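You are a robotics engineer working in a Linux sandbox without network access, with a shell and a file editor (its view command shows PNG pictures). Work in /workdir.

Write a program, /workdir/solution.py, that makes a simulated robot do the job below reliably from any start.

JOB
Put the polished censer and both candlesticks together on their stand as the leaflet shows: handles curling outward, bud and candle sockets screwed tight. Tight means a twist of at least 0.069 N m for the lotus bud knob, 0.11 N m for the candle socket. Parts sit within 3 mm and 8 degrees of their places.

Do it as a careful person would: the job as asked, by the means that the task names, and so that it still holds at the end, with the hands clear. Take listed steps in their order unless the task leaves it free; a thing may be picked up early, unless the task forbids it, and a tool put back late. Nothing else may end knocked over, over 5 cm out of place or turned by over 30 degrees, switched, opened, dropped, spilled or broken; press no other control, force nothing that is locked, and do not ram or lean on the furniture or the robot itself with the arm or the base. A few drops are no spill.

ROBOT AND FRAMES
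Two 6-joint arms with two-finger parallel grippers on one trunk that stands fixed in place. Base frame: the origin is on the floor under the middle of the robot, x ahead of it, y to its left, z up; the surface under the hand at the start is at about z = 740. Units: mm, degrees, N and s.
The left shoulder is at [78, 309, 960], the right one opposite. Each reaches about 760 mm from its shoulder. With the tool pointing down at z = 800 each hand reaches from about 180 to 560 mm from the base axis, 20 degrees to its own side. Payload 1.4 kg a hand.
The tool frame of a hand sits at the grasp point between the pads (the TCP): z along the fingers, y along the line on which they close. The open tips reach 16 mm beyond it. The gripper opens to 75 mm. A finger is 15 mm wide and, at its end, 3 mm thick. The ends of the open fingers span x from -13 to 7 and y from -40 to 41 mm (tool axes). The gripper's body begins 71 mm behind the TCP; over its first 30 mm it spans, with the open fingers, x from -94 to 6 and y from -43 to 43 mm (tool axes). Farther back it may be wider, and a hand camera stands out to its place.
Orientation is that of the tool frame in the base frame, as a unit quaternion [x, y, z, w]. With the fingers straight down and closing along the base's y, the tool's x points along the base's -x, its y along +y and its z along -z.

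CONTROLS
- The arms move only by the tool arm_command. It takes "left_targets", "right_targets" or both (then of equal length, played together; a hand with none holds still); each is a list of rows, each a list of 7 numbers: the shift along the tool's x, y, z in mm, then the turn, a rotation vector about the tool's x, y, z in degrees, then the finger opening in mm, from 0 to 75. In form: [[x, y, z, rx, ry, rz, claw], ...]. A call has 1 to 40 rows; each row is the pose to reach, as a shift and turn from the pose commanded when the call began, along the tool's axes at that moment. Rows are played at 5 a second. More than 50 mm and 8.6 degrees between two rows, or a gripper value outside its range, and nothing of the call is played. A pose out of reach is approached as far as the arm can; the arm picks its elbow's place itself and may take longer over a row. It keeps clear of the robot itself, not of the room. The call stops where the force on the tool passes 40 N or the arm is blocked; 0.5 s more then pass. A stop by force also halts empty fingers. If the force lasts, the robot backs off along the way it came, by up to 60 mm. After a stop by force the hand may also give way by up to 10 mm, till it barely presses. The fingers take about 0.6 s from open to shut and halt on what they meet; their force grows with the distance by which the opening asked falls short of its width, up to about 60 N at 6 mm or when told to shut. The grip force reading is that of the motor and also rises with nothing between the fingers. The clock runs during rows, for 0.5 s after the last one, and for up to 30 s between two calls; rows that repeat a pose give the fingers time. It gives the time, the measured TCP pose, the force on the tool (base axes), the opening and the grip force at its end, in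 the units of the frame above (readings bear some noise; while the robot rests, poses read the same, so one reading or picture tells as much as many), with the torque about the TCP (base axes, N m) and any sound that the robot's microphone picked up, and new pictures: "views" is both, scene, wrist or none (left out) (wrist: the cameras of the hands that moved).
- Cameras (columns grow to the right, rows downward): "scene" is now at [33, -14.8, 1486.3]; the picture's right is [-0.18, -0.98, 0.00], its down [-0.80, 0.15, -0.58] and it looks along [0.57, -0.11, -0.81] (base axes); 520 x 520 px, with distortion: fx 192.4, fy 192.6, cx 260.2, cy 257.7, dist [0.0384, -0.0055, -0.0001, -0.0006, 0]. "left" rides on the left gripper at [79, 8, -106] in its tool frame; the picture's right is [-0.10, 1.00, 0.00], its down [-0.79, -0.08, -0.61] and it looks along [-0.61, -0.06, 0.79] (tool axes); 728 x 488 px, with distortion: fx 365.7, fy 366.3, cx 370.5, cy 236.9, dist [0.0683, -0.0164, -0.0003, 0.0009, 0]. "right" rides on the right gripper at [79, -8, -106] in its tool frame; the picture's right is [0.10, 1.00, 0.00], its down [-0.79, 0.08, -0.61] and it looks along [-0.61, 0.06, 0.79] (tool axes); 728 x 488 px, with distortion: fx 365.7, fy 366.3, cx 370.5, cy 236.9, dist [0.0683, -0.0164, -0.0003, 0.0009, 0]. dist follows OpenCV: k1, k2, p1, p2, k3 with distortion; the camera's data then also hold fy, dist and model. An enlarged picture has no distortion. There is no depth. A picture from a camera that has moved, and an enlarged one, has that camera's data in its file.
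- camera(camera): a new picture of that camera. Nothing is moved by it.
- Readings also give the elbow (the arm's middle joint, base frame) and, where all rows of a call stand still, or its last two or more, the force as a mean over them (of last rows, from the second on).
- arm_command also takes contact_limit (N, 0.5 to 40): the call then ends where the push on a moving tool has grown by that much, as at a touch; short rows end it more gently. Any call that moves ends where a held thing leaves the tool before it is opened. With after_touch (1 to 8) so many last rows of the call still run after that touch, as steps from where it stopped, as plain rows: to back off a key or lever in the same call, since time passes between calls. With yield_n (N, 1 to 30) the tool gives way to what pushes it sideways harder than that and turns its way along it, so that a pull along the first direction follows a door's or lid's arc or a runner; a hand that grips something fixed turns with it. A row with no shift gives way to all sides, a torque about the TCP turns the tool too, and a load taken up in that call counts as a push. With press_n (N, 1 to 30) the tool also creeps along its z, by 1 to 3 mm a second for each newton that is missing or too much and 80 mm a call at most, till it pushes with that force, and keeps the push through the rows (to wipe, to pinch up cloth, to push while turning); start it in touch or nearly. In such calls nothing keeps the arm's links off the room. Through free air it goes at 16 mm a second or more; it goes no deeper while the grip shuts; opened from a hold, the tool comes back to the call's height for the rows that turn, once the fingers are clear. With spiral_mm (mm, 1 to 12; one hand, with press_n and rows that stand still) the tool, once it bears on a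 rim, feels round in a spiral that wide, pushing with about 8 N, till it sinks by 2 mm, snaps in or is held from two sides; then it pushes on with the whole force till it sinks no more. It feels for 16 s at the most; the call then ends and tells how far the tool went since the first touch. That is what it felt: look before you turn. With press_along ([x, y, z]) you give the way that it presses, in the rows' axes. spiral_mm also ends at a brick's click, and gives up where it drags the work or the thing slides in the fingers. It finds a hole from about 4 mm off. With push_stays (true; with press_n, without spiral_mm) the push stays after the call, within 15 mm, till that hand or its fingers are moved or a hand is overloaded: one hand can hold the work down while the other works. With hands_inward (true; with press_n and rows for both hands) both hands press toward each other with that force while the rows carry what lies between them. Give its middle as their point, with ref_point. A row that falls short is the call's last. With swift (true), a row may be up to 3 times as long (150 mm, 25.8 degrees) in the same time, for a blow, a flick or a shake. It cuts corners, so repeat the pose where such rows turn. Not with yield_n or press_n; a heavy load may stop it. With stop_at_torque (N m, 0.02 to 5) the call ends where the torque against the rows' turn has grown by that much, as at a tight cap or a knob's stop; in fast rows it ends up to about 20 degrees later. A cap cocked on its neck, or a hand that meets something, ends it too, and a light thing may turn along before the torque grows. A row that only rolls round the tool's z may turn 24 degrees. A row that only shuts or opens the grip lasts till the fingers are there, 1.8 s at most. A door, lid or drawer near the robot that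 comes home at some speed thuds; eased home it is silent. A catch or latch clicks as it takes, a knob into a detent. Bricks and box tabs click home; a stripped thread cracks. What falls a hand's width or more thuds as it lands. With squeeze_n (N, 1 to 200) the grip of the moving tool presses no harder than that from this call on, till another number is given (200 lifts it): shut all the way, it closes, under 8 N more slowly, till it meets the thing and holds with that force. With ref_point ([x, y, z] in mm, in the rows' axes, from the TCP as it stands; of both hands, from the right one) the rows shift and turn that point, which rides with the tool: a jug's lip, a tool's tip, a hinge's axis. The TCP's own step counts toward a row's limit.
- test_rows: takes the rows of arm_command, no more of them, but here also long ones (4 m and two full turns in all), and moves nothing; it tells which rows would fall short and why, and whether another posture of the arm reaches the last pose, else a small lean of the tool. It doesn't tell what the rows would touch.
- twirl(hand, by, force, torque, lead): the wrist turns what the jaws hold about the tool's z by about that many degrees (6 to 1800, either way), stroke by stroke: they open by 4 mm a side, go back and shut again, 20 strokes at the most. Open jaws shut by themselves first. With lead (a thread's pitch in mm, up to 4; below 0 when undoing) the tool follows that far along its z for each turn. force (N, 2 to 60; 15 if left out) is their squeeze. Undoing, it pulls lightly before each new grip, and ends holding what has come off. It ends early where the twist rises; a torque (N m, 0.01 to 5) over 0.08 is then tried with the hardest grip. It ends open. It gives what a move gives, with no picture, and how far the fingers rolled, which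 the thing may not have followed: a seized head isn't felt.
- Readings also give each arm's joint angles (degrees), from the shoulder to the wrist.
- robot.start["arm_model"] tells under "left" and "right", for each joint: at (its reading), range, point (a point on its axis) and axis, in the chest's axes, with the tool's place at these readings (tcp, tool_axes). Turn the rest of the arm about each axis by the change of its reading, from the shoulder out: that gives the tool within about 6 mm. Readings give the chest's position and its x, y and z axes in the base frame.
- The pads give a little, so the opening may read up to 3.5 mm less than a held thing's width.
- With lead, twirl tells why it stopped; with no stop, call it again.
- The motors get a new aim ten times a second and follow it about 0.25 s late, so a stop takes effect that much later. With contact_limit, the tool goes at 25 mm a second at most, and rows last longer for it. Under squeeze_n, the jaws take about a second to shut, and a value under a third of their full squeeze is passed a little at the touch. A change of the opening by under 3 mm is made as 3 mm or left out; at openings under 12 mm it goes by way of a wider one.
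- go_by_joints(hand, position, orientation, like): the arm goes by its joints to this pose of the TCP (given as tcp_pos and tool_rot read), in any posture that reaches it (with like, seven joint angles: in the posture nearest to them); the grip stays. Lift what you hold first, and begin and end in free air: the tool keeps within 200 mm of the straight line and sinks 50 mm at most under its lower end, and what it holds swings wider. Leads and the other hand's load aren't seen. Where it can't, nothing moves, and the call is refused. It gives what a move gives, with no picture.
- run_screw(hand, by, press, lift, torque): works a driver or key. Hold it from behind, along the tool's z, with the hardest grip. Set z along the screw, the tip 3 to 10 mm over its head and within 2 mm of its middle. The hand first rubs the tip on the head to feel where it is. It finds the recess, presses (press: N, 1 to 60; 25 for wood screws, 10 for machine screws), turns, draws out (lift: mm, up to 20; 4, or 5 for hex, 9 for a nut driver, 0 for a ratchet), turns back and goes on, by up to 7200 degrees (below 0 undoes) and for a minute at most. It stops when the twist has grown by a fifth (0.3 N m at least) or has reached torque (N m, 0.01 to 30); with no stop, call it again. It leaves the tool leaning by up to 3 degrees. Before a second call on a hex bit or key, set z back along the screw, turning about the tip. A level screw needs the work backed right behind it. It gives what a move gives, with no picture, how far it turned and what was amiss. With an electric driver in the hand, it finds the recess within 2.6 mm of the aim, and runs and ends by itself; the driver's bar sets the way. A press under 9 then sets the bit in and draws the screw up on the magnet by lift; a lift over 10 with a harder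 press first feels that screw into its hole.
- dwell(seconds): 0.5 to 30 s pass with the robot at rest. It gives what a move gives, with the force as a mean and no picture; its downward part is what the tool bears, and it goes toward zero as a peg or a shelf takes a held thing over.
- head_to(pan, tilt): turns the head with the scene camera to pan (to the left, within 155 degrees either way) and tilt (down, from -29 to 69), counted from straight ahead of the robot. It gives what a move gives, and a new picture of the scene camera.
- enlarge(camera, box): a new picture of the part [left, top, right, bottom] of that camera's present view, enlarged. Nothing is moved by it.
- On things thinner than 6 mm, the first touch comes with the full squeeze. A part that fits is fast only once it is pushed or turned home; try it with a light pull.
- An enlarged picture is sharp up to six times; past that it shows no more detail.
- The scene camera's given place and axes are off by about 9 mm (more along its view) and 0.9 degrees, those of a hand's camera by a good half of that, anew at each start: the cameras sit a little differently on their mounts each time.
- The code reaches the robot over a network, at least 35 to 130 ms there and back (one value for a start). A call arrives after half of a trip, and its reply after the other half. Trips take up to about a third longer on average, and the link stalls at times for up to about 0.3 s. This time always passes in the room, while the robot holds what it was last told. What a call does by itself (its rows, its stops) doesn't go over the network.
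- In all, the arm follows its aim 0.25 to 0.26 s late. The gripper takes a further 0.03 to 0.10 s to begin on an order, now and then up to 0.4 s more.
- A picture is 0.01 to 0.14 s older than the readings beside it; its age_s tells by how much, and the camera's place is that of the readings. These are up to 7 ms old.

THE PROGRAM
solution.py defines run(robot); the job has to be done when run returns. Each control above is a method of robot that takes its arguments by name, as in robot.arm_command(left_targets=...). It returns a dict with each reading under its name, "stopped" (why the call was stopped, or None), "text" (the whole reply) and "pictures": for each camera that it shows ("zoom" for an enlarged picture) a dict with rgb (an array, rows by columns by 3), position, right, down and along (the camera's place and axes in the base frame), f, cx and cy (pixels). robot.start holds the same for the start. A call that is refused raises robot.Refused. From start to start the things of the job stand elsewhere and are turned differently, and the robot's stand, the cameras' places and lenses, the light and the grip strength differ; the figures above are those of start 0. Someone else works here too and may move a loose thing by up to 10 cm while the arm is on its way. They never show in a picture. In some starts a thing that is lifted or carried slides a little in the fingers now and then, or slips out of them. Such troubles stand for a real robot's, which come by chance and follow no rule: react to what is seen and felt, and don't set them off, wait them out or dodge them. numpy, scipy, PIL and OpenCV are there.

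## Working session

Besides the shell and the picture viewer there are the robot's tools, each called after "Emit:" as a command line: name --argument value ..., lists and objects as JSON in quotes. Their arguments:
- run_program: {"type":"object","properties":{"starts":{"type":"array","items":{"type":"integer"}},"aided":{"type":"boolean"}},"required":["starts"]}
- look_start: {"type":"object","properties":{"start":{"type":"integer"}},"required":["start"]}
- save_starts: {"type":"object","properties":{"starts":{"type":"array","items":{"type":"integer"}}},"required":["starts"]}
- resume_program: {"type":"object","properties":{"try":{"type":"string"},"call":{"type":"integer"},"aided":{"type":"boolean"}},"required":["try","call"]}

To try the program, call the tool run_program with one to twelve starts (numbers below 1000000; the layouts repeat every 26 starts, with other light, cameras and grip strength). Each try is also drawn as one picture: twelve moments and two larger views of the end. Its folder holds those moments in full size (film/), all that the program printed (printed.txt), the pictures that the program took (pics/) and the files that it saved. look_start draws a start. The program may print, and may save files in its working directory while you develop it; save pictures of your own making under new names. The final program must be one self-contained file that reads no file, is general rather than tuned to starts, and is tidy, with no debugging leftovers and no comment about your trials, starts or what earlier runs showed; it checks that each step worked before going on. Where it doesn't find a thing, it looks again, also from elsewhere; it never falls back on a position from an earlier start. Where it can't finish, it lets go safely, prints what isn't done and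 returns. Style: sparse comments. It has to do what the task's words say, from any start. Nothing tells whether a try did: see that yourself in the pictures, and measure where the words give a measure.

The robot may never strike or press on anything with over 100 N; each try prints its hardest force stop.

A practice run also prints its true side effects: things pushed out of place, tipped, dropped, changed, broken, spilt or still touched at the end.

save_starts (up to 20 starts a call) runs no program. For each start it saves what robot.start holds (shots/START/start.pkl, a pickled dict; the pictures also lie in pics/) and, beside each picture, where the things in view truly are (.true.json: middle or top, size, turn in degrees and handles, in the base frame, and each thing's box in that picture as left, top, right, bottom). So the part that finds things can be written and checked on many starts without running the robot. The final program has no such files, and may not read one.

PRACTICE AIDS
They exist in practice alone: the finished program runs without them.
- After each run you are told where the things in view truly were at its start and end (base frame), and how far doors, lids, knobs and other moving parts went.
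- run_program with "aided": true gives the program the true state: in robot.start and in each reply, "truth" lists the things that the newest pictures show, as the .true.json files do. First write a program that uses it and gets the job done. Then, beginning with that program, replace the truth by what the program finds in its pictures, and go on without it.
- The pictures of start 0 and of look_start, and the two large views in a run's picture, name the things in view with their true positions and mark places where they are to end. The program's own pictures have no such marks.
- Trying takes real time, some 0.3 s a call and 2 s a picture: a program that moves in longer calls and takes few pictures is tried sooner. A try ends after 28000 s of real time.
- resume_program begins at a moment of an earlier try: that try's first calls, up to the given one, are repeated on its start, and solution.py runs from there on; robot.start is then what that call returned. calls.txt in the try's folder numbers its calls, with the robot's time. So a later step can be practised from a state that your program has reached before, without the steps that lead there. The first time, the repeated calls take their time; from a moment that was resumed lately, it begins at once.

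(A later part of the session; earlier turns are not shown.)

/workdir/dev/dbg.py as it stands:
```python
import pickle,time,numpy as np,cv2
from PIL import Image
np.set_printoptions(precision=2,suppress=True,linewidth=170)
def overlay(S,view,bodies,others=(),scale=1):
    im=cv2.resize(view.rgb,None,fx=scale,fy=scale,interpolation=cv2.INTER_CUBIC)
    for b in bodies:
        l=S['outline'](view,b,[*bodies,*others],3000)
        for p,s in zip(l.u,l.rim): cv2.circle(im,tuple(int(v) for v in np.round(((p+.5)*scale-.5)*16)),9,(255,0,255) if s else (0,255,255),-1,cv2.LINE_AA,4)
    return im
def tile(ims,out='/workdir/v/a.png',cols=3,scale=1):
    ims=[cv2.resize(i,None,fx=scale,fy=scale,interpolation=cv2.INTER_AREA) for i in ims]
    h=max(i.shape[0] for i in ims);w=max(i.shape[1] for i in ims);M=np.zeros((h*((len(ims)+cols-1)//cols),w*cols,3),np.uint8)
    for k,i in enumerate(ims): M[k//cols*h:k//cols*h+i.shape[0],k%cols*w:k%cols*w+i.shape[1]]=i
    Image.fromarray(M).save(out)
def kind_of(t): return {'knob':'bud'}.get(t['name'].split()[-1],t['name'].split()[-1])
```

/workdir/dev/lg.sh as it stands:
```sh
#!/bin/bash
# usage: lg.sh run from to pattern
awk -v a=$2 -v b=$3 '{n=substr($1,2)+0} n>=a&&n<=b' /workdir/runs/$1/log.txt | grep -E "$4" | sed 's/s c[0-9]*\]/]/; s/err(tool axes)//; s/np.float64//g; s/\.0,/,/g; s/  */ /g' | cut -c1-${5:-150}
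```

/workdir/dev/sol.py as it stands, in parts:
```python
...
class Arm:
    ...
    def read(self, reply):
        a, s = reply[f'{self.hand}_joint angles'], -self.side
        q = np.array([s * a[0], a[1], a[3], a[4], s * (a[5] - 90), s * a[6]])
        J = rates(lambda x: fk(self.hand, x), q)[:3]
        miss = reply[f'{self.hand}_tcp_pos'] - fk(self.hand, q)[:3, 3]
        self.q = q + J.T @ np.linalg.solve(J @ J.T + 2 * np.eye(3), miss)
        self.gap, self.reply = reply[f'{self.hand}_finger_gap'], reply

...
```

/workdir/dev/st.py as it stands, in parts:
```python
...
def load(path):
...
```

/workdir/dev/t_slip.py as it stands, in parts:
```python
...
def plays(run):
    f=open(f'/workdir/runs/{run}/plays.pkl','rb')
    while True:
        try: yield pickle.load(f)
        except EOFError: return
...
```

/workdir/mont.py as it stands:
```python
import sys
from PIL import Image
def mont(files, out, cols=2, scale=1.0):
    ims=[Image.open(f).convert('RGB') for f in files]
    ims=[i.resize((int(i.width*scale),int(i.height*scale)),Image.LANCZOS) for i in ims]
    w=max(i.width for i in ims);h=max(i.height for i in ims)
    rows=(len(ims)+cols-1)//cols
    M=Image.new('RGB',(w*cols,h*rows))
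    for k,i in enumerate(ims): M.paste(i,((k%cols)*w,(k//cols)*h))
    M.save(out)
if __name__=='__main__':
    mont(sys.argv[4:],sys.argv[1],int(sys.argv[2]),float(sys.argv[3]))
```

View /tmp/m.jpg

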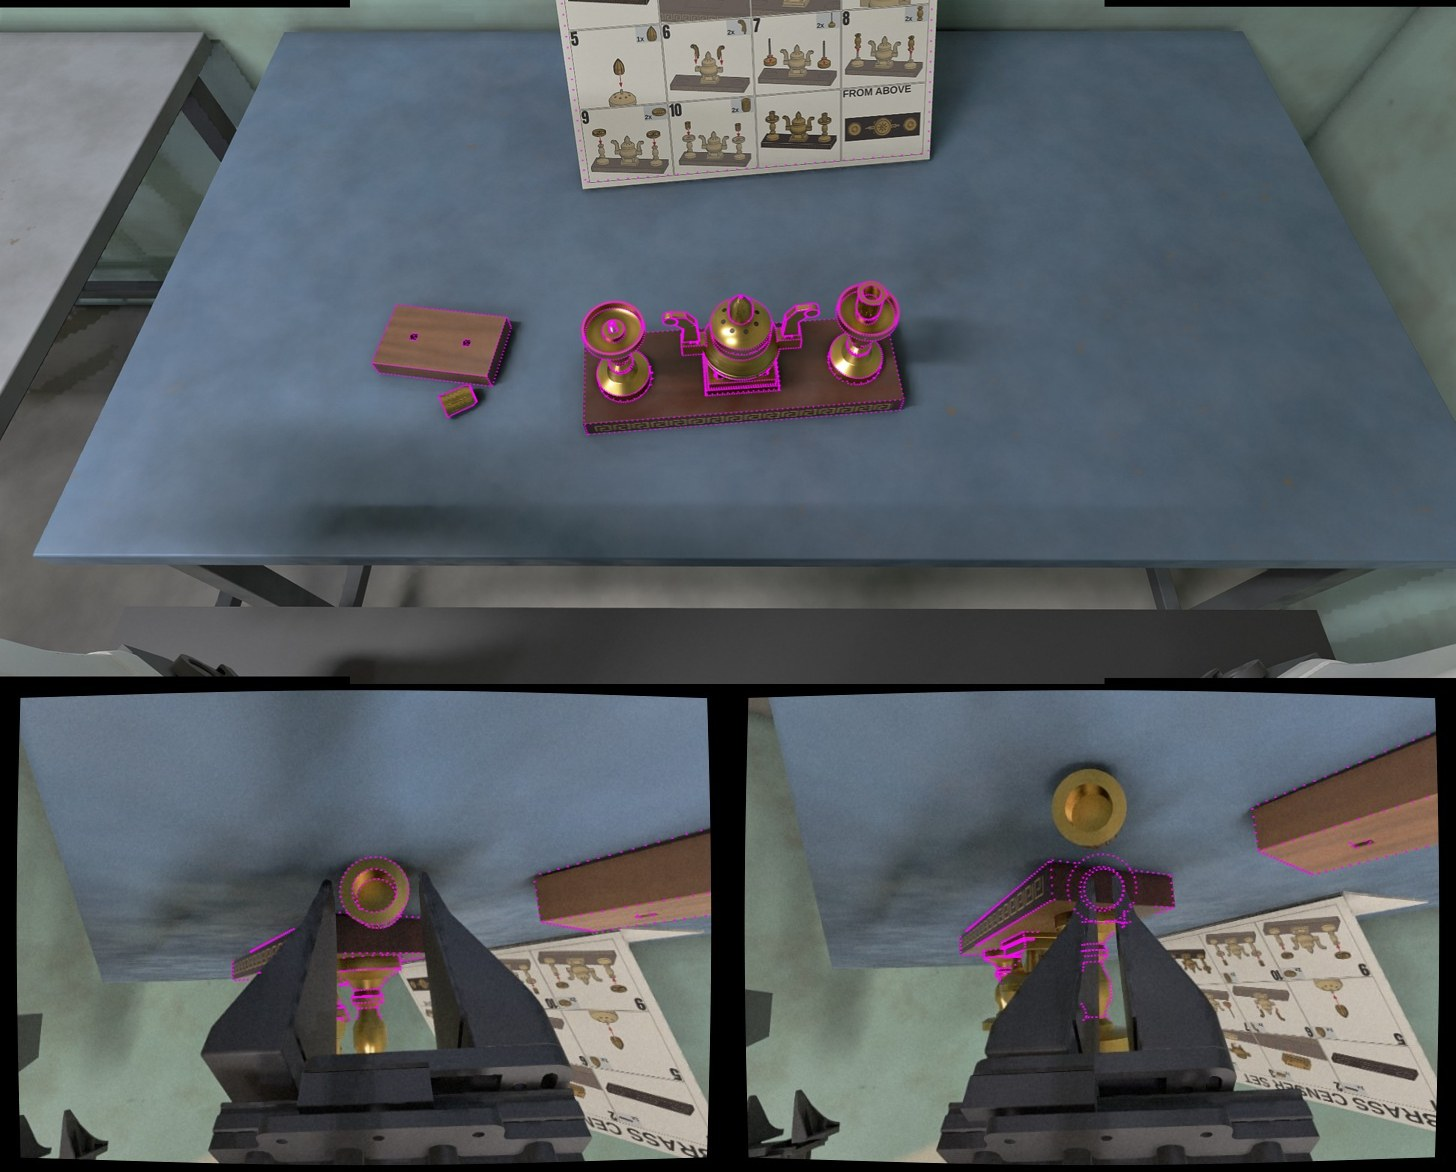

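```bash
cd /workdir; dev/lg.sh 041_start8 975 990 "." 190; echo; dev/lg.sh 041_start4 470 545 "bring|picked|held|TROUBLE|survey|set down" 190; echo; dev/lg.sh 041_start8 880 930 "bring|picked|held|TROUBLE|survey|set down|over|entry|seated" 190;  echo; dev/lg.sh 041_start6 895 1000 "bring|picked|held|TROUBLE|survey|set down|over|entry|seated" 150
```

```text
[975 1354] look right True d [ 0.1 0.6 0.7 0.2 -0. -0.1] stan0.72/0.5 dish0.59/0.7 bowl0.51/0.3 dish0.80/0.7 stem0.74/0.7 plin0.53/0.3 foot0.70/0.6
[977 1357] look right True d [-0.1 0.6 0.5 0.1 -0. 0.1] stan0.70/0.4 dish0.83/0.6 stem0.70/0.7 plin0.46/0.6 foot0.76/0.6
[984 1365] look right True d [ 0. -0.4 -0.1 -0.1 -0. -0. ] stan0.69/0.4 dish0.82/0.6 stem0.71/0.7 plin0.42/0.6 foot0.73/0.6
[985 1367] picked stem [-0.33 -0.44 -0.99 -0.59 0.26 -0. ] 23.10 24
[987 1369] look right True d [-0.1 -0.1 -0.7 -0. 0.1 0. ] stan0.74/0.4 dish0.65/0.8 dish0.81/0.7 plin0.53/0.5 foot0.72/0.6
[987 1369] fits 291.86 0.80 [-0.1 0.2 -0.2 -0.3 0.4 0. ] 292.57 0.80 [-0.1 0.2 -0.2 -0.4 0.4 0. ]
[987 1369] held stem gap 23.1 [-0.2 0.2 1.2] tilt 1 0
[988 1371] TROUBLE the right arm stopped in row 7 (right hand): the held thing left the tool; the commanded pose is now the measured one [([531, 478, 767.0], 96, 0), ([451, -168, 763.0], 169

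[471 690] bring handle left 16.76 [503.66 264.75 746.81] True
[485 713] picked handle [-0.99 -0.56 -2.03 0.09 0.53 0.9 ] 5.30 6
[487 715] held handle SLID gap 5.3 [2.9 0.9 7.6] tilt 69 90
[487 715] TROUBLE the handle has left the fingers [([412, -71, 843.0], -85, 0), ([490, 254, 784.0], -47, 90)]
[498 729] set down [-2.98 -0.07 0.06 0.2 0.84 -0.11] 0 0.34 [513.68 255.19 745.64]
[512 739] survey gone [] new [] missing []
[512 739] bring handle left 17.86 [539.96 238.56 746.81] True
[523 756] picked handle [-0.2 -0.32 0.41 -0.07 -0.23 0.49] 5.00 6
[525 758] held handle gap 5.0 [-0.2 0.8 -0.2] tilt 69 69
[532 770] set down [-1.7 -0.51 1.05 -0.43 0.69 0. ] 0 17.80 [390. 479.61 745.64]
[535 774] bring handle left 11.99 [388. 509.3 746.81] True
[538 778] TROUBLE the handle is not where it was [([412, -71, 843.0], -85, 0), ([377, 497, 747.0], 90, 69)]

[893 1246] picked foot [-0.33 0.52 -0.9 0.41 0.45 -0.03] 5.20 6
[895 1248] held foot gap 5.2 [-0.3 1.3 -0.1] tilt 0 0
[896 1251] TROUBLE the left arm did not get to its goal [([467, 177, 799.0], -165, 15), ([425, -111, 812.0], 134, 0)]
[907 1266] set down [ 84.16 -26.93 36.53 -5.85 -17.49 -1.95] 3 0.95 [450. 270. 740.]
[921 1278] survey gone [('foot', (0.06), (0.0))] new ['foot'] missing []
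[921 1278] bring foot left 0.58 [475.49 237.42 794.25] False

[898 1280] entry [ 0.48 0.3 -1.68 0.04 0.55 0.25]
[899 1280] held stem gap 21.6 [-4.4 -0.2 7.1] tilt 1 4
[899 1280] entry [ 1.41 -0.14 -1.4 -0.12 0.69 0.09]
[903 1285] held stem gap 21.6 [-4.2 0. 6.8] tilt 1 4
[903 1285] over [-0.05 0.09 3.68 -0.08 0.96 0.17]
[918 1303] held stem gap 21.6 [-3.6 -0.1 6.1] tilt 1 2
[918 1303] over [ 5.89 0.89 7.13 0.43 -0.95 0.52]
[923 1308] held stem SLID gap 21.6 [-4.2 -0.1 6.5] tilt 1 3
[923 1308] over [ 4.39 -1.29 6.07 -0.35 -0.46 0.11]
[940 1330] entry [ 4.02 -0.02 -1.65 0.08 0.48 0.38]
[941 1330] held stem gap 21.6 [-4.4 0.1 7.1] tilt 1 4
[941 1330] entry [ 4.63 0.15 -1.36 -0.15 0.57 0.17]
[945 1335] held stem gap 21.6 [-4.5 -0.1 6.9] tilt 1 4
[945 1335] over [-5.83 0.98 3.82 -0.01 0.77 0.12]
[953 1344] held stem gap 21.6 [-4.1 -0. 6.1] tilt 0 3
[953 1344] over [-2.04 -0.06 6.26 -0.08 -0.48 0.06]
[962 1356] entry [ 0.1 0.65 -1.48 -0.05 0.1 0.2 ]
[963 1356] held stem gap 21.6 [-4. -0.6 6.6] tilt 0 3
[963 1356] entry [ 1.11 -0.66 -1.26 -0.27 0.24 -0.07]
[965 1359] TROUBLE the stem does not go in [([434, 48, 819.0], 82, 0), ([422, 278, 912.0], -159, 4)]
[974 1371] set down [-5.13 -1.33 -1.44 -0.37 1.53 -0.03] 4 2.17 [420. 390. 740.]
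[988 1382] survey gone [('stem', (0.15), (0.1))] new ['stem'] missing []
[988 1382] bring stem left 0.43 [404.79 388.53 767.5 ] False
[998 1397] picked stem [-0.85 -0.64 -0.29 -0.33 0.48 -0.18] 21.80 24
[1000 1398] held stem gap 21.8 [0.7 0. 0.3] tilt 1 1
```

```bash
cd /workdir; sed -n '890,910p' runs/041_start8/calls.txt | cut -c1-220; python - <<'E'
import pickle,numpy as np
np.set_printoptions(precision=1,suppress=True,linewidth=200)
f=open('/workdir/runs/041_start8/plays.pkl','rb');P=[]
while 1:
    try:P.append(pickle.load(f))
    except EOFError:break
for p in P:
    if 893<=p['n']<=908: print(p['n'],p['hand'],p['by'],len(p['aims']),'q0',p['q0'],'aim',p['aims'][-1],'q',p['q'],p['force'],p['gap'])
E
```

```text
890 1243.6 s arm_command
891 1244.7 s arm_command
892 1244.8 s camera
893 1246.3 s arm_command
894 1247.9 s arm_command
895 1248.0 s camera
896 1250.7 s arm_command
897 1251.5 s go_by_joints
898 1252.3 s go_by_joints
899 1253.7 s arm_command
900 1255.3 s arm_command
901 1257.8 s arm_command
902 1258.7 s go_by_joints
903 1258.8 s camera
904 1262.7 s arm_command
905 1264.5 s arm_command
906 1265.5 s arm_command
907 1266.5 s arm_command
908 1267.7 s arm_command
909 1269.1 s arm_command
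910 1272.2 s arm_command
893 left ['_play4', 'rest', 'fingers'] 4 q0 [-6.3 40.7 91.5 32.7 -2.8 -4.2] aim [-6.3 40.5 91.4 32.7 -2.8 -4.2] q [-6.3 40.6 91.5 32.7 -2.8 -4.3] [0.4, -0.1, 0.4] 5.2
894 left ['_play4', 'follow', 'slide'] 5 q0 [-6.3 40.6 91.5 32.7 -2.8 -4.3] aim [-6.2 35.5 87.9 38.5 -2.8 -4.2] q [-6.2 37.6 89.2 38.  -2.7 -4.2] [0.3, -1.2, -5.0] 5.2
896 left ['_play4', 'follow', 'swing'] 9 q0 [-6.2 37.6 89.2 38.  -2.7 -4.2] aim [-27.2  28.1  96.8  36.9   0.4   4.9] q [-24.   30.1  96.   37.5 -10.1   6.2] [10.2, 5.0, -1.3] 5.7
899 left ['_play4', 'rest', 'let_go'] 4 q0 [-23.7  30.   96.3  37.3 -11.5   6.4] aim [-23.7  29.4  95.9  36.9 -11.9   6.5] q [-23.6  30.   96.3  37.3 -11.9   6.4] [1.7, -1.0, -1.3] 5.2
900 left ['_play4', 'follow', 'slide'] 5 q0 [-23.6  30.   96.3  37.3 -11.9   6.4] aim [-23.4  25.7  91.3  43.7 -12.3   6.6] q [-23.4  27.9  92.3  43.6 -11.9   6.4] [0.3, 0.5, -4.1] 5.2
901 left ['_play4', 'follow', 'swing'] 8 q0 [-23.4  27.9  92.3  43.6 -11.9   6.4] aim [ -4.9  29.1 106.3  29.4  -1.8  -4.3] q [ -6.2  26.1 103.4  30.2   1.4  -4.4] [1.2, -3.6, 13.2] 5.2
904 left ['_play4', 'follow', 'slide'] 16 q0 [ -6.3  25.9 103.3  30.    1.7  -4.5] aim [ -5.   31.5 107.9  25.5  -3.2  -3.1] q [ -5.9  26.8 104.9  20.5   1.3  -4.3] [-0.1, -1.5, 14.0] 5.2
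905 left ['_play4', 'follow', 'lower'] 5 q0 [ -5.9  26.8 104.9  20.5   1.3  -4.3] aim [ -5.9  34.6 104.5  19.9   1.4  -4.3] q [ -6.1  30.8 103.1  13.1   1.9  -4.4] [-2.4, -0.4, 8.5] 5.2
906 left ['_play4', 'lower', 'set_down'] 2 q0 [ -6.1  30.8 103.1  13.1   1.9  -4.4] aim [ -5.9  34.9 104.5  19.9   1.4  -4.3] q [ -6.1  31.1 102.9  12.9   1.8  -4.4] [-1.6, -0.1, 9.3] 5.2
907 left ['_play4', 'lower', 'set_down'] 2 q0 [ -6.1  31.1 102.9  12.9   1.8  -4.4] aim [ -5.9  35.3 104.5  19.9   1.4  -4.3] q [ -6.1  31.3 102.7  12.7   1.8  -4.4] [0.4, 0.0, 8.7] 5.2
908 left ['_play4', 'rest', 'release'] 2 q0 [ -6.1  31.3 102.7  12.7   1.8  -4.4] aim [ -6.1  31.1 102.7  12.5   1.8  -4.4] q [ -6.1  31.1 102.6  12.3   1.9  -4.5] [-0.3, 0.6, 1.0] 5.2
```

```bash
cd /workdir; ls runs/041_start8/o08[89]* runs/041_start8/o09[01]* runs/041_start6/o08[6-9]*; dev/lg.sh 041_start6 850 897 "bring|picked|held|TROUBLE|survey|set down|over|entry|seated|fits" 150
```

```text
runs/041_start6/o0863.jpg
runs/041_start6/o0867.jpg
runs/041_start6/o0882.jpg
runs/041_start6/o0899.jpg
runs/041_start8/o0884.jpg
runs/041_start8/o0886.jpg
runs/041_start8/o0892.jpg
runs/041_start8/o0895.jpg
runs/041_start8/o0903.jpg
[856 1229] fits 98.30 0.48 [ 0.1 -0.4 -0.3 0.3 0.1 -0.3] 130.90 0.51 [-0.1 -0.4 -0.2 0.4 -0.6 -0.3]
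[856 1229] held stem gap 21.6 [-3.8 0.2 5.9] tilt 1 3
[856 1229] over [ 2.41 -1.01 6.31 -0.26 -0.5 0.24]
[862 1237] entry [ 4.7 -0.13 -1.41 -0.05 0. 0.43]
[863 1237] fits 89.73 0.46 [ 0.2 -0.3 -0.4 0.3 0.1 -0.3] 119.88 0.49 [-0.1 -0.3 -0.3 0.2 -0.7 -0.2]
[863 1237] held stem gap 21.6 [-4.1 -0.2 6.4] tilt 0 3
[863 1237] entry [ 6.28 -0.21 -0.98 0.02 -0.06 0.12]
[867 1242] fits 108.07 0.50 [ 0.2 -0.5 -0.5 0.4 0.2 -0.4] 137.72 0.52 [-0. -0.5 -0.4 0.5 -0.6 -0.4]
[867 1242] held stem gap 21.6 [-4. 0.4 6.2] tilt 1 4
[867 1242] over [-5.11 0.44 4.03 -0.12 1.04 0.2 ]
[882 1260] fits 97.72 0.48 [ 0.1 -0.4 -0.4 0.3 0.1 -0.2] 127.85 0.50 [-0.1 -0.4 -0.3 0.4 -0.6 -0.3]
[882 1260] held stem gap 21.6 [-4.1 0.3 5.9] tilt 0 3
[882 1260] over [-0.33 0.35 6.42 0.03 -0.28 0.26]
```

```bash
cd /workdir; dev/lg.sh 041_start6 800 850 "bring|picked|held|TROUBLE|survey|set down|over|entry|seated|fits" 150;  ls runs/041_start6/o08[0-4]*; python mont.py /tmp/m.jpg 2 1 runs/041_start8/o0895.jpg runs/041_start8/o0903.jpg runs/041_start6/o0863.jpg runs/041_start6/o0867.jpg
```

```text
[814 1179] fits 135.76 0.52 [ 0.1 -0.3 -0.3 0.2 -0.1 -0.2] 138.33 0.52 [ 0.1 -0.3 -0.3 0.3 -0.1 -0.2]
[814 1179] held stem gap 21.6 [-4.2 0.2 6.2] tilt 1 3
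[814 1179] over [ 2.13 0.28 6.32 0.07 -0.72 0.38]
[823 1191] entry [ 2.36 0.61 -1.51 0.01 0.16 0.4 ]
[824 1191] fits 95.09 0.47 [ 0.3 -0.4 -0.4 0.3 0.2 -0.2] 124.77 0.50 [-0. -0.1 -0.3 0. -0.7 0. ]
[824 1191] held stem gap 21.6 [-3.9 -0.3 6.6] tilt 0 4
[824 1191] entry [ 3.02 -0.3 -1.31 -0.09 0.39 0.13]
[828 1196] fits 104.87 0.49 [ 0.3 -0.4 -0.4 0.4 0.3 -0.4] 135.21 0.51 [ 0. -0.4 -0.3 0.4 -0.6 -0.4]
[828 1196] held stem gap 21.6 [-4.6 0.1 6.9] tilt 1 4
[828 1196] over [-1.79 0.1 3.87 -0.19 0.89 0.1 ]
[843 1214] fits 127.19 0.50 [ 0.1 -0.2 -0.4 0.2 -0.1 -0.1] 127.50 0.50 [ 0.1 -0.3 -0.4 0.3 -0.1 -0.2]
[843 1214] held stem gap 21.6 [-3.7 -0.3 6.6] tilt 1 3
[843 1214] over [ 0.86 2.02 5.61 0.52 -0.16 0.49]
runs/041_start6/o0814.jpg
runs/041_start6/o0824.jpg
runs/041_start6/o0828.jpg
runs/041_start6/o0843.jpg
```

View /tmp/m.jpg

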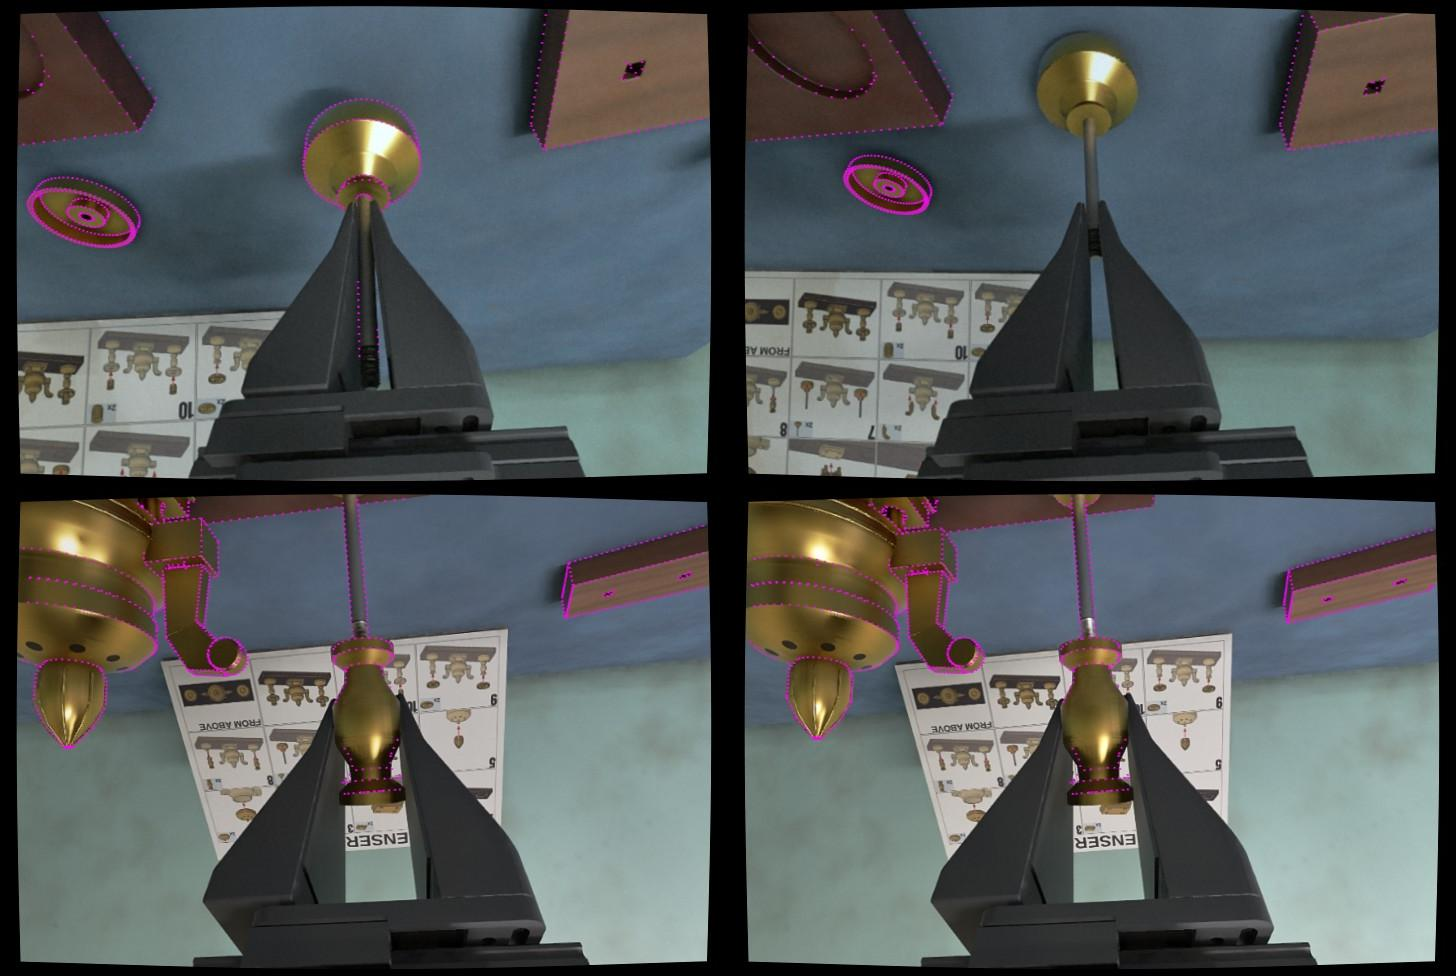

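```bash
cd /workdir; dev/lg.sh 041_start6 765 812 "bring|picked|held|TROUBLE|survey|set down|over|entry|seated|fits" 150; ls runs/041_start6/o07[7-9]* runs/041_start6/o080*; for r in runs/03[4-9]* runs/04*; do [ -f $r/log.txt ] && grep -H -E "SLID|left the|TEXT" $r/log.txt | sed 's/runs.//; s/.log.txt//; s/err(tool axes)//; s/ c[0-9]*\]/]/' | cut -c1-130 | head -8; done | head -90
```

```text
[768 1124] picked stem [ 0.03 1.1 -0.92 -0.63 -1.2 -0.22] 21.60 24
[770 1125] fits 67.43 0.43 [-0.8 -0.2 -0.6 0. -0.1 0. ] 125.10 0.50 [-1.8 -0.3 -0.5 0.2 -4.1 -0.3]
[770 1125] held stem SLID gap 21.6 None tilt 3 1
[773 1131] fits 140.00 0.52 [ 0.3 -0.2 -0.3 0.1 0. -0.1] 104.85 0.49 [ 0.3 -0.2 -0.3 0.2 0.2 -0.2]
[773 1131] held stem gap 21.6 [-3.2 0.1 6.1] tilt 1 4
[775 1134] fits 101.52 0.49 [ 0.3 -0.4 -0.3 0.3 0.2 -0.3] 128.66 0.50 [ 0. -0.1 -0.2 0.1 -0.7 -0. ]
[775 1134] held stem gap 21.6 [-3.8 -0.2 6.1] tilt 1 4
[775 1134] over [-1.03 -0.37 3.98 -0.26 0.84 -0.59]
[781 1140] fits 135.78 0.52 [ 0.3 -0.2 -0.3 0.1 0. -0.1] 101.56 0.49 [ 0.4 -0.5 -0.4 0.5 0.4 -0.4]
[781 1140] held stem gap 21.6 [-3.2 -0.4 5.2] tilt 0 4
[781 1140] over [ 0.49 0.66 5.28 0.26 0.13 -0.26]
[794 1157] entry [ 3.36 0.27 -2.06 0.34 0.53 -0.26]
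[795 1157] fits 90.40 0.47 [ 0.3 -0.3 -0.4 0.2 0.2 -0.2] 117.14 0.49 [ 0. -0.1 -0.3 0. -0.7 0. ]
[795 1157] held stem gap 21.6 [-3.9 0.3 6.9] tilt 1 4
[795 1157] entry [ 4.03 0.5 -1.57 0.27 0.61 -0.36]
[799 1162] fits 104.08 0.49 [ 0.3 -0.3 -0.5 0.3 0.2 -0.2] 126.93 0.50 [ 0. -0.1 -0.3 0.1 -0.6 -0. ]
[799 1162] held stem gap 21.6 [-4.2 -0.3 6.1] tilt 1 4
[799 1162] over [-3.73 -0.38 3.22 -0.24 1. 0.01]
runs/041_start6/o0770.jpg
runs/041_start6/o0773.jpg
runs/041_start6/o0775.jpg
runs/041_start6/o0781.jpg
runs/041_start6/o0795.jpg
runs/041_start6/o0799.jpg
034_start11:[45 78s] TROUBLE the lid has left the fingers [([298.0, 46.0, 751.0], -74.0, 0)]
034_start11:[174 266s] TROUBLE the bowl has left the fingers [([669.0, -348.0, 774.0], 176.0, 0)]
034_start14:[221 295s] TROUBLE the bud has left the fingers [([376.0, -335.0, 755.0], -48.0, 0)]
037_start12:[330 494s] held bud SLID gap 19.8  [ 1.7  0.4 -2.8] tilt 4 2
037_start12:[545 850s] held handle SLID gap 5.3  [ 3.4 -1.1 -0.4] tilt 10 1
037_start12:[635 956s] held handle SLID gap 5.3  [ 0.4 -0.4 -1. ] tilt 4 9
037_start12:[798 1137s] held handle SLID gap 5.6  [-1.3 -0.8  2.1] tilt 8 0
037_start12:[807 1148s] held handle SLID gap 5.6  [ 2.   0.1 -0.6] tilt 11 8
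037_start12:[850 1196s] held handle SLID gap 5.6  [ 8.2 -0.8 -0.8] tilt 13 4
037_start12:[889 1250s] held handle SLID gap 5.6  [-1.   0.   1.4] tilt 9 2
037_start14:[103 138s] TROUBLE the right arm stopped in row 7 (right hand): the held thing left the tool; the commanded pose is no
040_start1:[506 750s] held handle SLID gap 5.2  [-0.1 -0.4 -3.5] tilt 10 3
040_start1:[792 1074s] held handle SLID gap 5.2  [-0.7  2.3 -2. ] tilt 1 1
040_start4:[395 599s] held handle SLID gap 5.3  [-1.  -0.4 -0.3] tilt 9 1
040_start4:[487 704s] held handle SLID gap 5.3  [-1.9  0.7  1.2] tilt 10 8
040_start6:[189 254s] TROUBLE the left arm stopped in row 6 (left hand): the held thing left the tool; the commanded pose is now t
040_start8:[538 783s] held handle SLID gap 5.7  [-0.2 -0.2  0.6] tilt 1 2
040_start8:[540 788s] TEXT heard: thud
040_start8:[592 853s] held handle SLID gap 5.2  [ 0.6 -0.2 -1.3] tilt 1 1
040_start8:[638 917s] held handle SLID gap 5.0  [-0.7  0.   2.4] tilt 2 1
041_start4:[158 204s] held bowl SLID gap 53.1  [ 0.9 -0.9 -0.8] tilt 1 1
041_start4:[361 568s] TEXT heard: thud
041_start4:[487 715s] held handle SLID gap 5.3  [2.9 0.9 7.6] tilt 69 90
041_start4:[487 715s] TROUBLE the handle has left the fingers [([412.0, -71.0, 843.0], -85.0, 0), ([490.0, 254.0, 784.0], -47.0, 9
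041_start4:[901 1285s] held socket SLID gap 22.8  [-28.5   4.7  -9.6] tilt 75 90
041_start4:[901 1285s] TROUBLE the socket has left the fingers [([321.0, 217.0, 753.0], 113.0, 90), ([492.0, -338.0, 751.0], -161.
041_start6:[770 1125s] held stem SLID gap 21.6  None tilt 3 1
041_start6:[923 1308s] held stem SLID gap 21.6  [-4.2 -0.1  6.5] tilt 1 3
041_start8:[365 596s] TEXT heard: thud
041_start8:[988 1371s] TROUBLE the right arm stopped in row 7 (right hand): the held thing left the tool; the commanded pose is no
041_start8:[1114 1540s] held stem SLID gap 21.6  [-6.  -0.3 21. ] tilt 101 60
041_start8:[1114 1540s] TROUBLE the stem has left the fingers [([425.0, -111.0, 819.0], 37.0, 0), ([449.0, -168.0, 790.0], 166.0, ls: cannot access 'runs/041_start6/o080*': No such file or directory
```

```bash
cd /workdir; dev/lg.sh 041_start6 690 770 "bring|picked|held|TROUBLE|survey|set down|look" 170; python mont.py /tmp/m.jpg 2 1 runs/041_start6/o076[0-9].jpg runs/041_start6/o0770.jpg runs/041_start6/o0773.jpg; ls runs/041_start6/o076[0-9].jpg
```

```text
[693 1028] look left True d [-0.1 -0.1 -0.2 0. -0. -0. ] stan0.64/0.3 stem0.73/0.8 plin0.48/0.2 foot0.73/0.4
[694 1030] picked stem [-0.11 -0.55 0.32 -0.26 0.51 -0.14] 21.80 24
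[696 1031] look left True d [-0.4 0.1 0.2 0.1 0.2 -0. ] stan0.67/0.4 bowl0.37/0.1 dish0.62/0.8 plin0.44/0.1 foot0.74/0.7
[696 1031] held stem gap 21.8 [ 0.9 0.2 -0.7] tilt 1 1
[700 1036] TROUBLE chaos [([344, 271, 767.0], 112, 0), ([635, -13, 767.0], 170, 0)]
[717 1050] survey gone [] new ['stem'] missing []
[717 1050] bring stem left 0.40 [341.49 269.18 767.5 ] False
[720 1057] look left True d [-0.1 -0.3 0.2 -0.1 -0. -0.1] bloc0.78/1.0 stan0.66/0.7 hand0.66/0.6 bowl0.51/0.3 dish0.68/0.8 lid0.62/0.5 plin0.54/0.3 foot0.78/0.8 stem0.66/
[722 1060] look left True d [ 0.4 -0.3 -0.2 0.1 -0.1 -0.1] bloc0.80/0.9 stan0.66/0.3 bowl0.36/0.2 dish0.69/0.7 plin0.55/0.2 foot0.76/0.6 stem0.71/0.8
[726 1064] look left True d [-0.1 0. -0.2 -0. -0. -0. ] bloc0.81/0.9 stan0.68/0.1 bowl0.43/0.2 dish0.68/0.7 plin0.54/0.2 foot0.75/0.7 stem0.70/0.8
[727 1066] picked stem [-0.22 0.15 0.42 0.39 0.56 0.27] 22.90 24
[729 1068] look left True d [-0.6 0.3 -0. -0. 0.3 0.1] bloc0.78/0.9 stan0.61/0.5 bowl0.44/0.3 dish0.67/0.8 plin0.56/0.3 foot0.70/0.7
[729 1068] held stem gap 22.9 [ 0.8 1.2 -0.9] tilt 1 1
[732 1074] look left True d [ 0.3 0.3 -0.1 0.1 0.2 -0. ] stan0.88/1.0 hand0.57/0.5 bowl0.56/0.3 foot0.73/0.7 sock0.77/0.9 dish0.80/0.6 lid0.63/0.5 bud0.67/0.5
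[732 1074] held stem gap 22.9 [ 0.2 -0.5 0.3] tilt 1 0
[734 1076] look left True d [-0.4 -0.6 0.2 -0.1 0.1 -0.1] stan0.82/1.0 hand0.60/0.5 bowl0.60/0.2 foot0.76/0.7 sock0.78/1.0 dish0.82/0.5 lid0.72/0.3 bud0.73/0.4
[734 1076] held stem gap 22.9 [-0. 0.4 0.1] tilt 0 0
[747 1092] look left True d [ 0.2 0.3 -0.3 0.1 -0. 0. ] stan0.83/1.0 hand0.59/0.5 bowl0.60/0.2 foot0.77/0.7 sock0.80/1.0 dish0.82/0.6 lid0.71/0.3 bud0.72/0.4
[747 1092] held stem gap 22.9 [-0.1 0.1 0.7] tilt 1 1
[749 1093] look left True d [ 0.1 -0. -0. 0. 0. 0. ] stan0.86/1.0 hand0.63/0.5 bowl0.62/0.3 foot0.77/0.7 sock0.80/1.0 dish0.82/0.6 lid0.72/0.3 bud0.67/0.4
[749 1093] held stem gap 22.9 [ 0.4 -0.1 0.8] tilt 0 1
[751 1096] look left True d [ 0.1 0. 0.2 -0. -0. 0. ] stan0.79/1.0 hand0.60/0.5 bowl0.60/0.2 foot0.79/0.7 sock0.80/1.0 dish0.84/0.6 lid0.72/0.2 bud0.67/0.4
[751 1096] held stem gap 22.9 [-0.6 0. 0.6] tilt 1 1
[758 1110] look left True d [-0.4 0. -0.5 0. 0.1 -0. ] stan0.76/1.0 hand0.62/0.5 bowl0.56/0.2 stem0.76/1.0 foot0.61/0.7 sock0.81/1.0 dish0.82/0.6 lid0.57/0.1 plin0.66/0.4
[758 1110] bring stem left 5.09 [630.82 -16.78 767.5 ] False
[761 1115] look left True d [ 0.3 -0.1 1. -0.2 -0.2 0.1] stem0.51/0.9
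[763 1118] look left True d [-0.8 0.6 0.8 0. -0. 0. ] stem0.48/0.7
[767 1122] look left True d [ 0.1 0.1 -0.5 0. -0. 0. ] stem0.43/0.7
[768 1124] picked stem [ 0.03 1.1 -0.92 -0.63 -1.2 -0.22] 21.60 24
[770 1125] look left False d [ 0.1 -0.1 -0.1 -0. -0. 0. ] 
[770 1125] held stem SLID gap 21.6 None tilt 3 1
runs/041_start6/o0761.jpg
runs/041_start6/o0763.jpg
runs/041_start6/o0767.jpg
```

View /tmp/m.jpg

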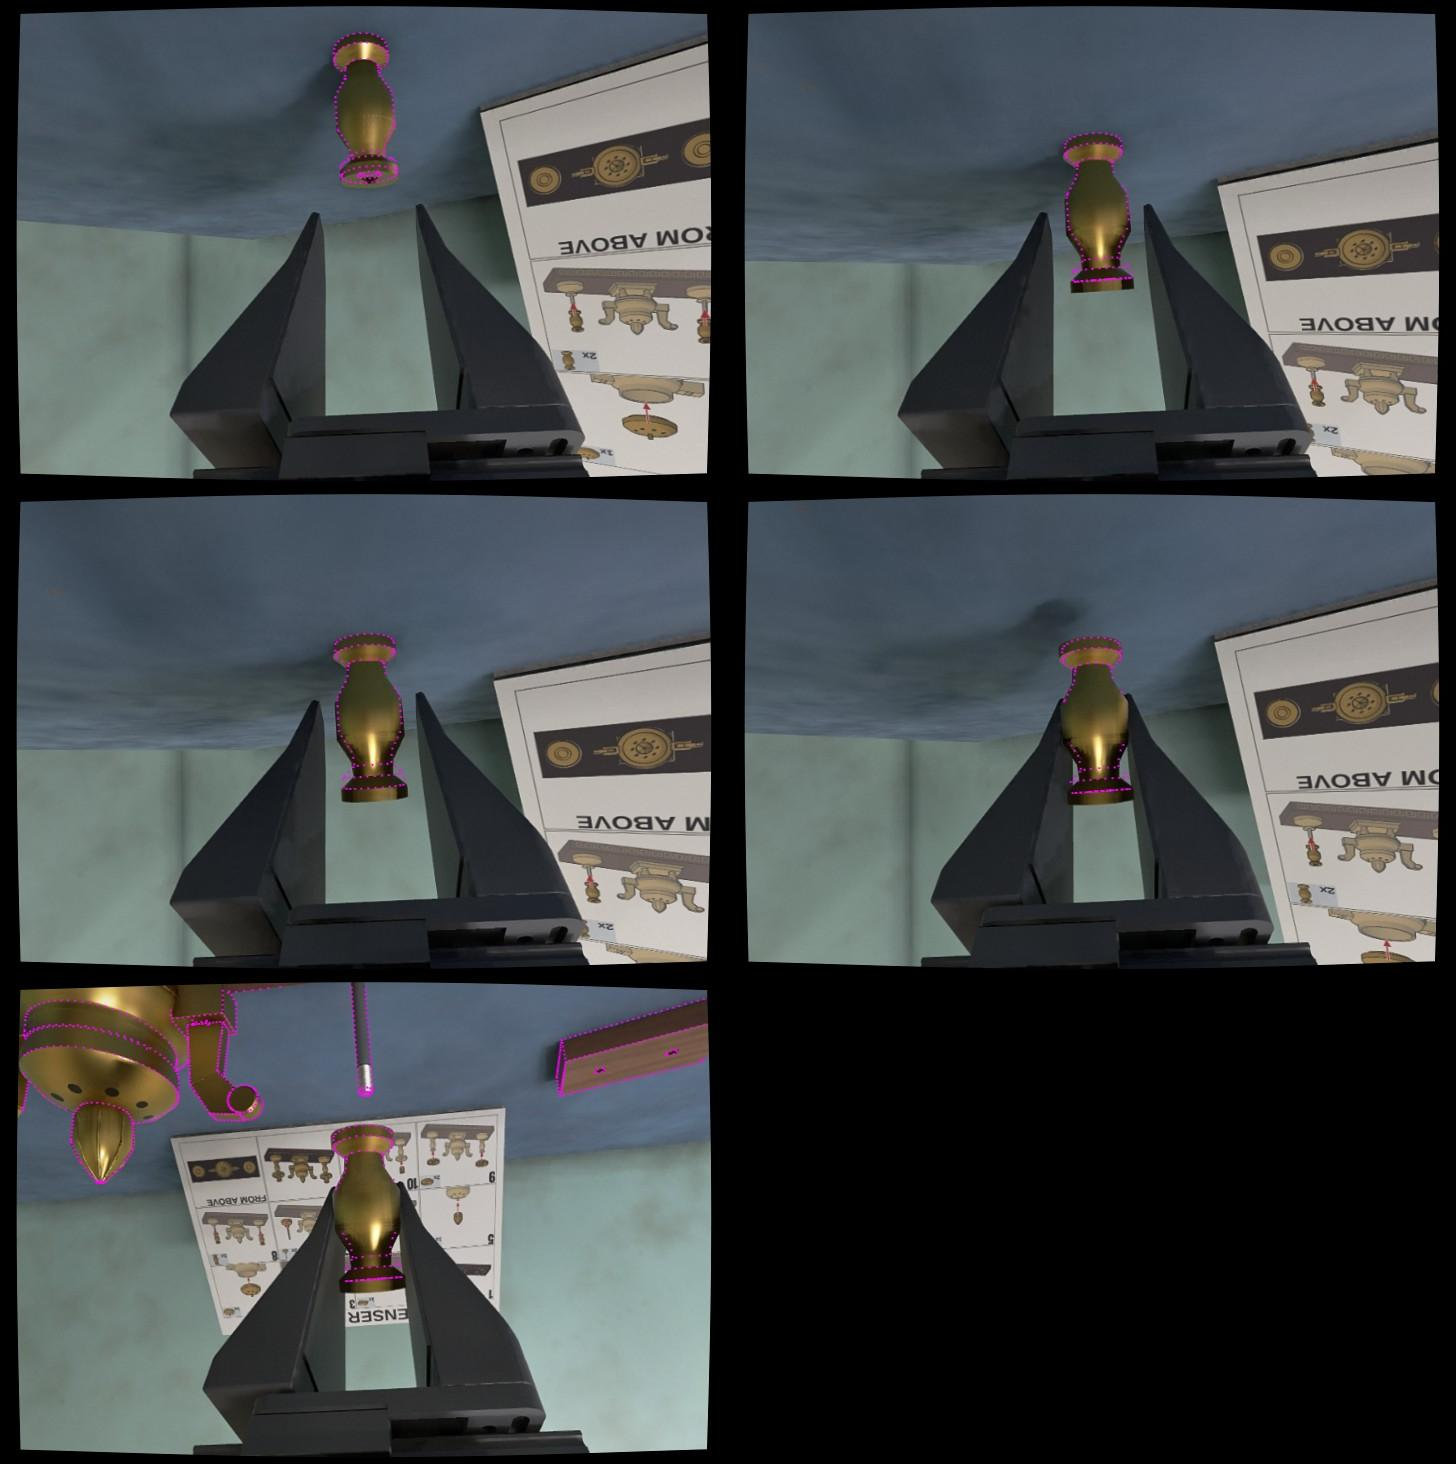

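```bash
cd /workdir; python - <<'E'
import re,glob,numpy as np,collections
D=collections.defaultdict(list);L=collections.defaultdict(list)
for f in glob.glob('runs/041*/log.txt'):
    ls=open(f).read().split('\n')
    for a,b in zip(ls,ls[1:]):
        if '] fits' in a and '] held' in b:
            k=b.split('held ')[1].split()[0];p=a.split('fits ')[1].split();D[k].append((float(p[0]),float(p[1])))
        if '] look' in a and '] picked' in b: pass
    for i,l in enumerate(ls):
        if '] picked' in l:
            k=l.split('picked ')[1].split()[0]
            m=re.findall(k[:4]+r'([0-9.]+)/',ls[i-1]);L[k]+= [max(map(float,m))] if m else []
for k,v in D.items():
    v=np.array(v);print(k,len(v),np.percentile(v[:,1],[5,25,50,75,95]).round(2),np.median(v[:,0]),'pick',np.sort(L[k]))
E
cat dev/ed.py; cat dev/layouts.py | head -40
```

```text
plinth 25 [0.63 0.67 0.67 0.69 0.71] 663.44 pick [0.65 0.67 0.67 0.69 0.7 ]
bowl 21 [0.5  0.55 0.6  0.65 0.68] 555.11 pick [0.55 0.59 0.6  0.65]
lid 18 [0.69 0.75 0.76 0.8  0.81] 291.395 pick [0.76 0.77 0.77 0.82]
bud 25 [0.69 0.73 0.78 0.84 0.9 ] 72.35 pick [0.48 0.66 0.69 0.7  0.7  0.72 0.72 0.73 0.74 0.75]
handle 105 [0.49 0.54 0.6  0.64 0.71] 50.58 pick [0.42 0.48 0.5  0.52 0.52 0.53 0.56 0.57 0.57 0.6  0.6  0.6  0.64 0.65
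 0.7  0.73]
foot 46 [0.71 0.75 0.79 0.81 0.83] 351.13 pick [0.72 0.73 0.74 0.76 0.77 0.77 0.78 0.79 0.79 0.8  0.82]
stem 69 [0.47 0.51 0.76 0.81 0.83] 294.45 pick [0.43 0.7  0.7  0.7  0.71 0.72 0.72 0.73 0.73 0.76 0.76 0.77 0.78 0.78]
dish 42 [0.69 0.71 0.74 0.77 0.82] 577.835 pick [0.74 0.74 0.75 0.79 0.8  0.8  0.8  0.81 0.83]
socket 47 [0.73 0.76 0.8  0.82 0.85] 158.39 pick [0.66 0.68 0.71 0.71 0.71 0.72 0.73 0.73 0.74 0.76 0.76 0.77 0.79 0.79
 0.79 0.8  0.8  0.8  0.82 0.82 0.87]
def sub(p,old,new):
    p='/workdir/'+p;s=open(p).read();assert s.count(old)==1,(p,old,s.count(old));open(p,'w').write(s.replace(old,new))
def cut(p,a,b,new):
    p='/workdir/'+p;s=open(p).read();i=s.index(a);j=s.index(b,i) if b else len(s);open(p,'w').write(s[:i]+new+s[j:])
A,S,V,D,W,P,J,H=['src/'+f+'.py' for f in 'a_base b_shapes c_vision d_arm e_world f_plan g_job h_run'.split()];K='dev/hooks.py'
from sol import *
from dbg import *
import types,glob,json
def bench_of(s):
    st=pickle.load(open(f'/workdir/shots/{s}/start.pkl','rb'));B=Bench(types.SimpleNamespace(start=st))
    tr=[]
    for f in sorted(glob.glob(f'/workdir/shots/{s}/pics/*.true.json')):
        d=json.load(open(f));d=d if isinstance(d,list) else d.get('things',d)
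        for t in d:
            if not any(t['name']==u['name'] and norm(np.subtract(t['centre'],u['centre']))<3 for u in tr): tr.append(t)
    for t in tr:
        k=kind_of(t)
        if k not in SHAPES: continue
        R=rz(t['yaw'])
        if k in('bud','socket'): R=rz(t['yaw']+180)@FALLEN[k][0]
        T=shift(*t['centre'])@R@shift(*-SHAPES[k].mid)
        B.things.append(Thing(k,resting(k,T,750 if k=='handle' else TABLE)))
    return B
if __name__=='__main__':
  for s in range(16):
    B=bench_of(s);st=B.all('stand')[0];msg=''
    for t in B.things:
        if t.kind in GRASPS:
            c=site_costs(B,t.kind,t.T,B.relief([t])).min()
            if c>5: msg+=f' {t.kind}{t.centre[:2].round()}:{c:.0f}'
    print(s,'stand',st.centre[:2],round(yaw(st.T)),'missing',list((NEEDED-Counter(t.kind for t in B.things)).elements()),msg)
```

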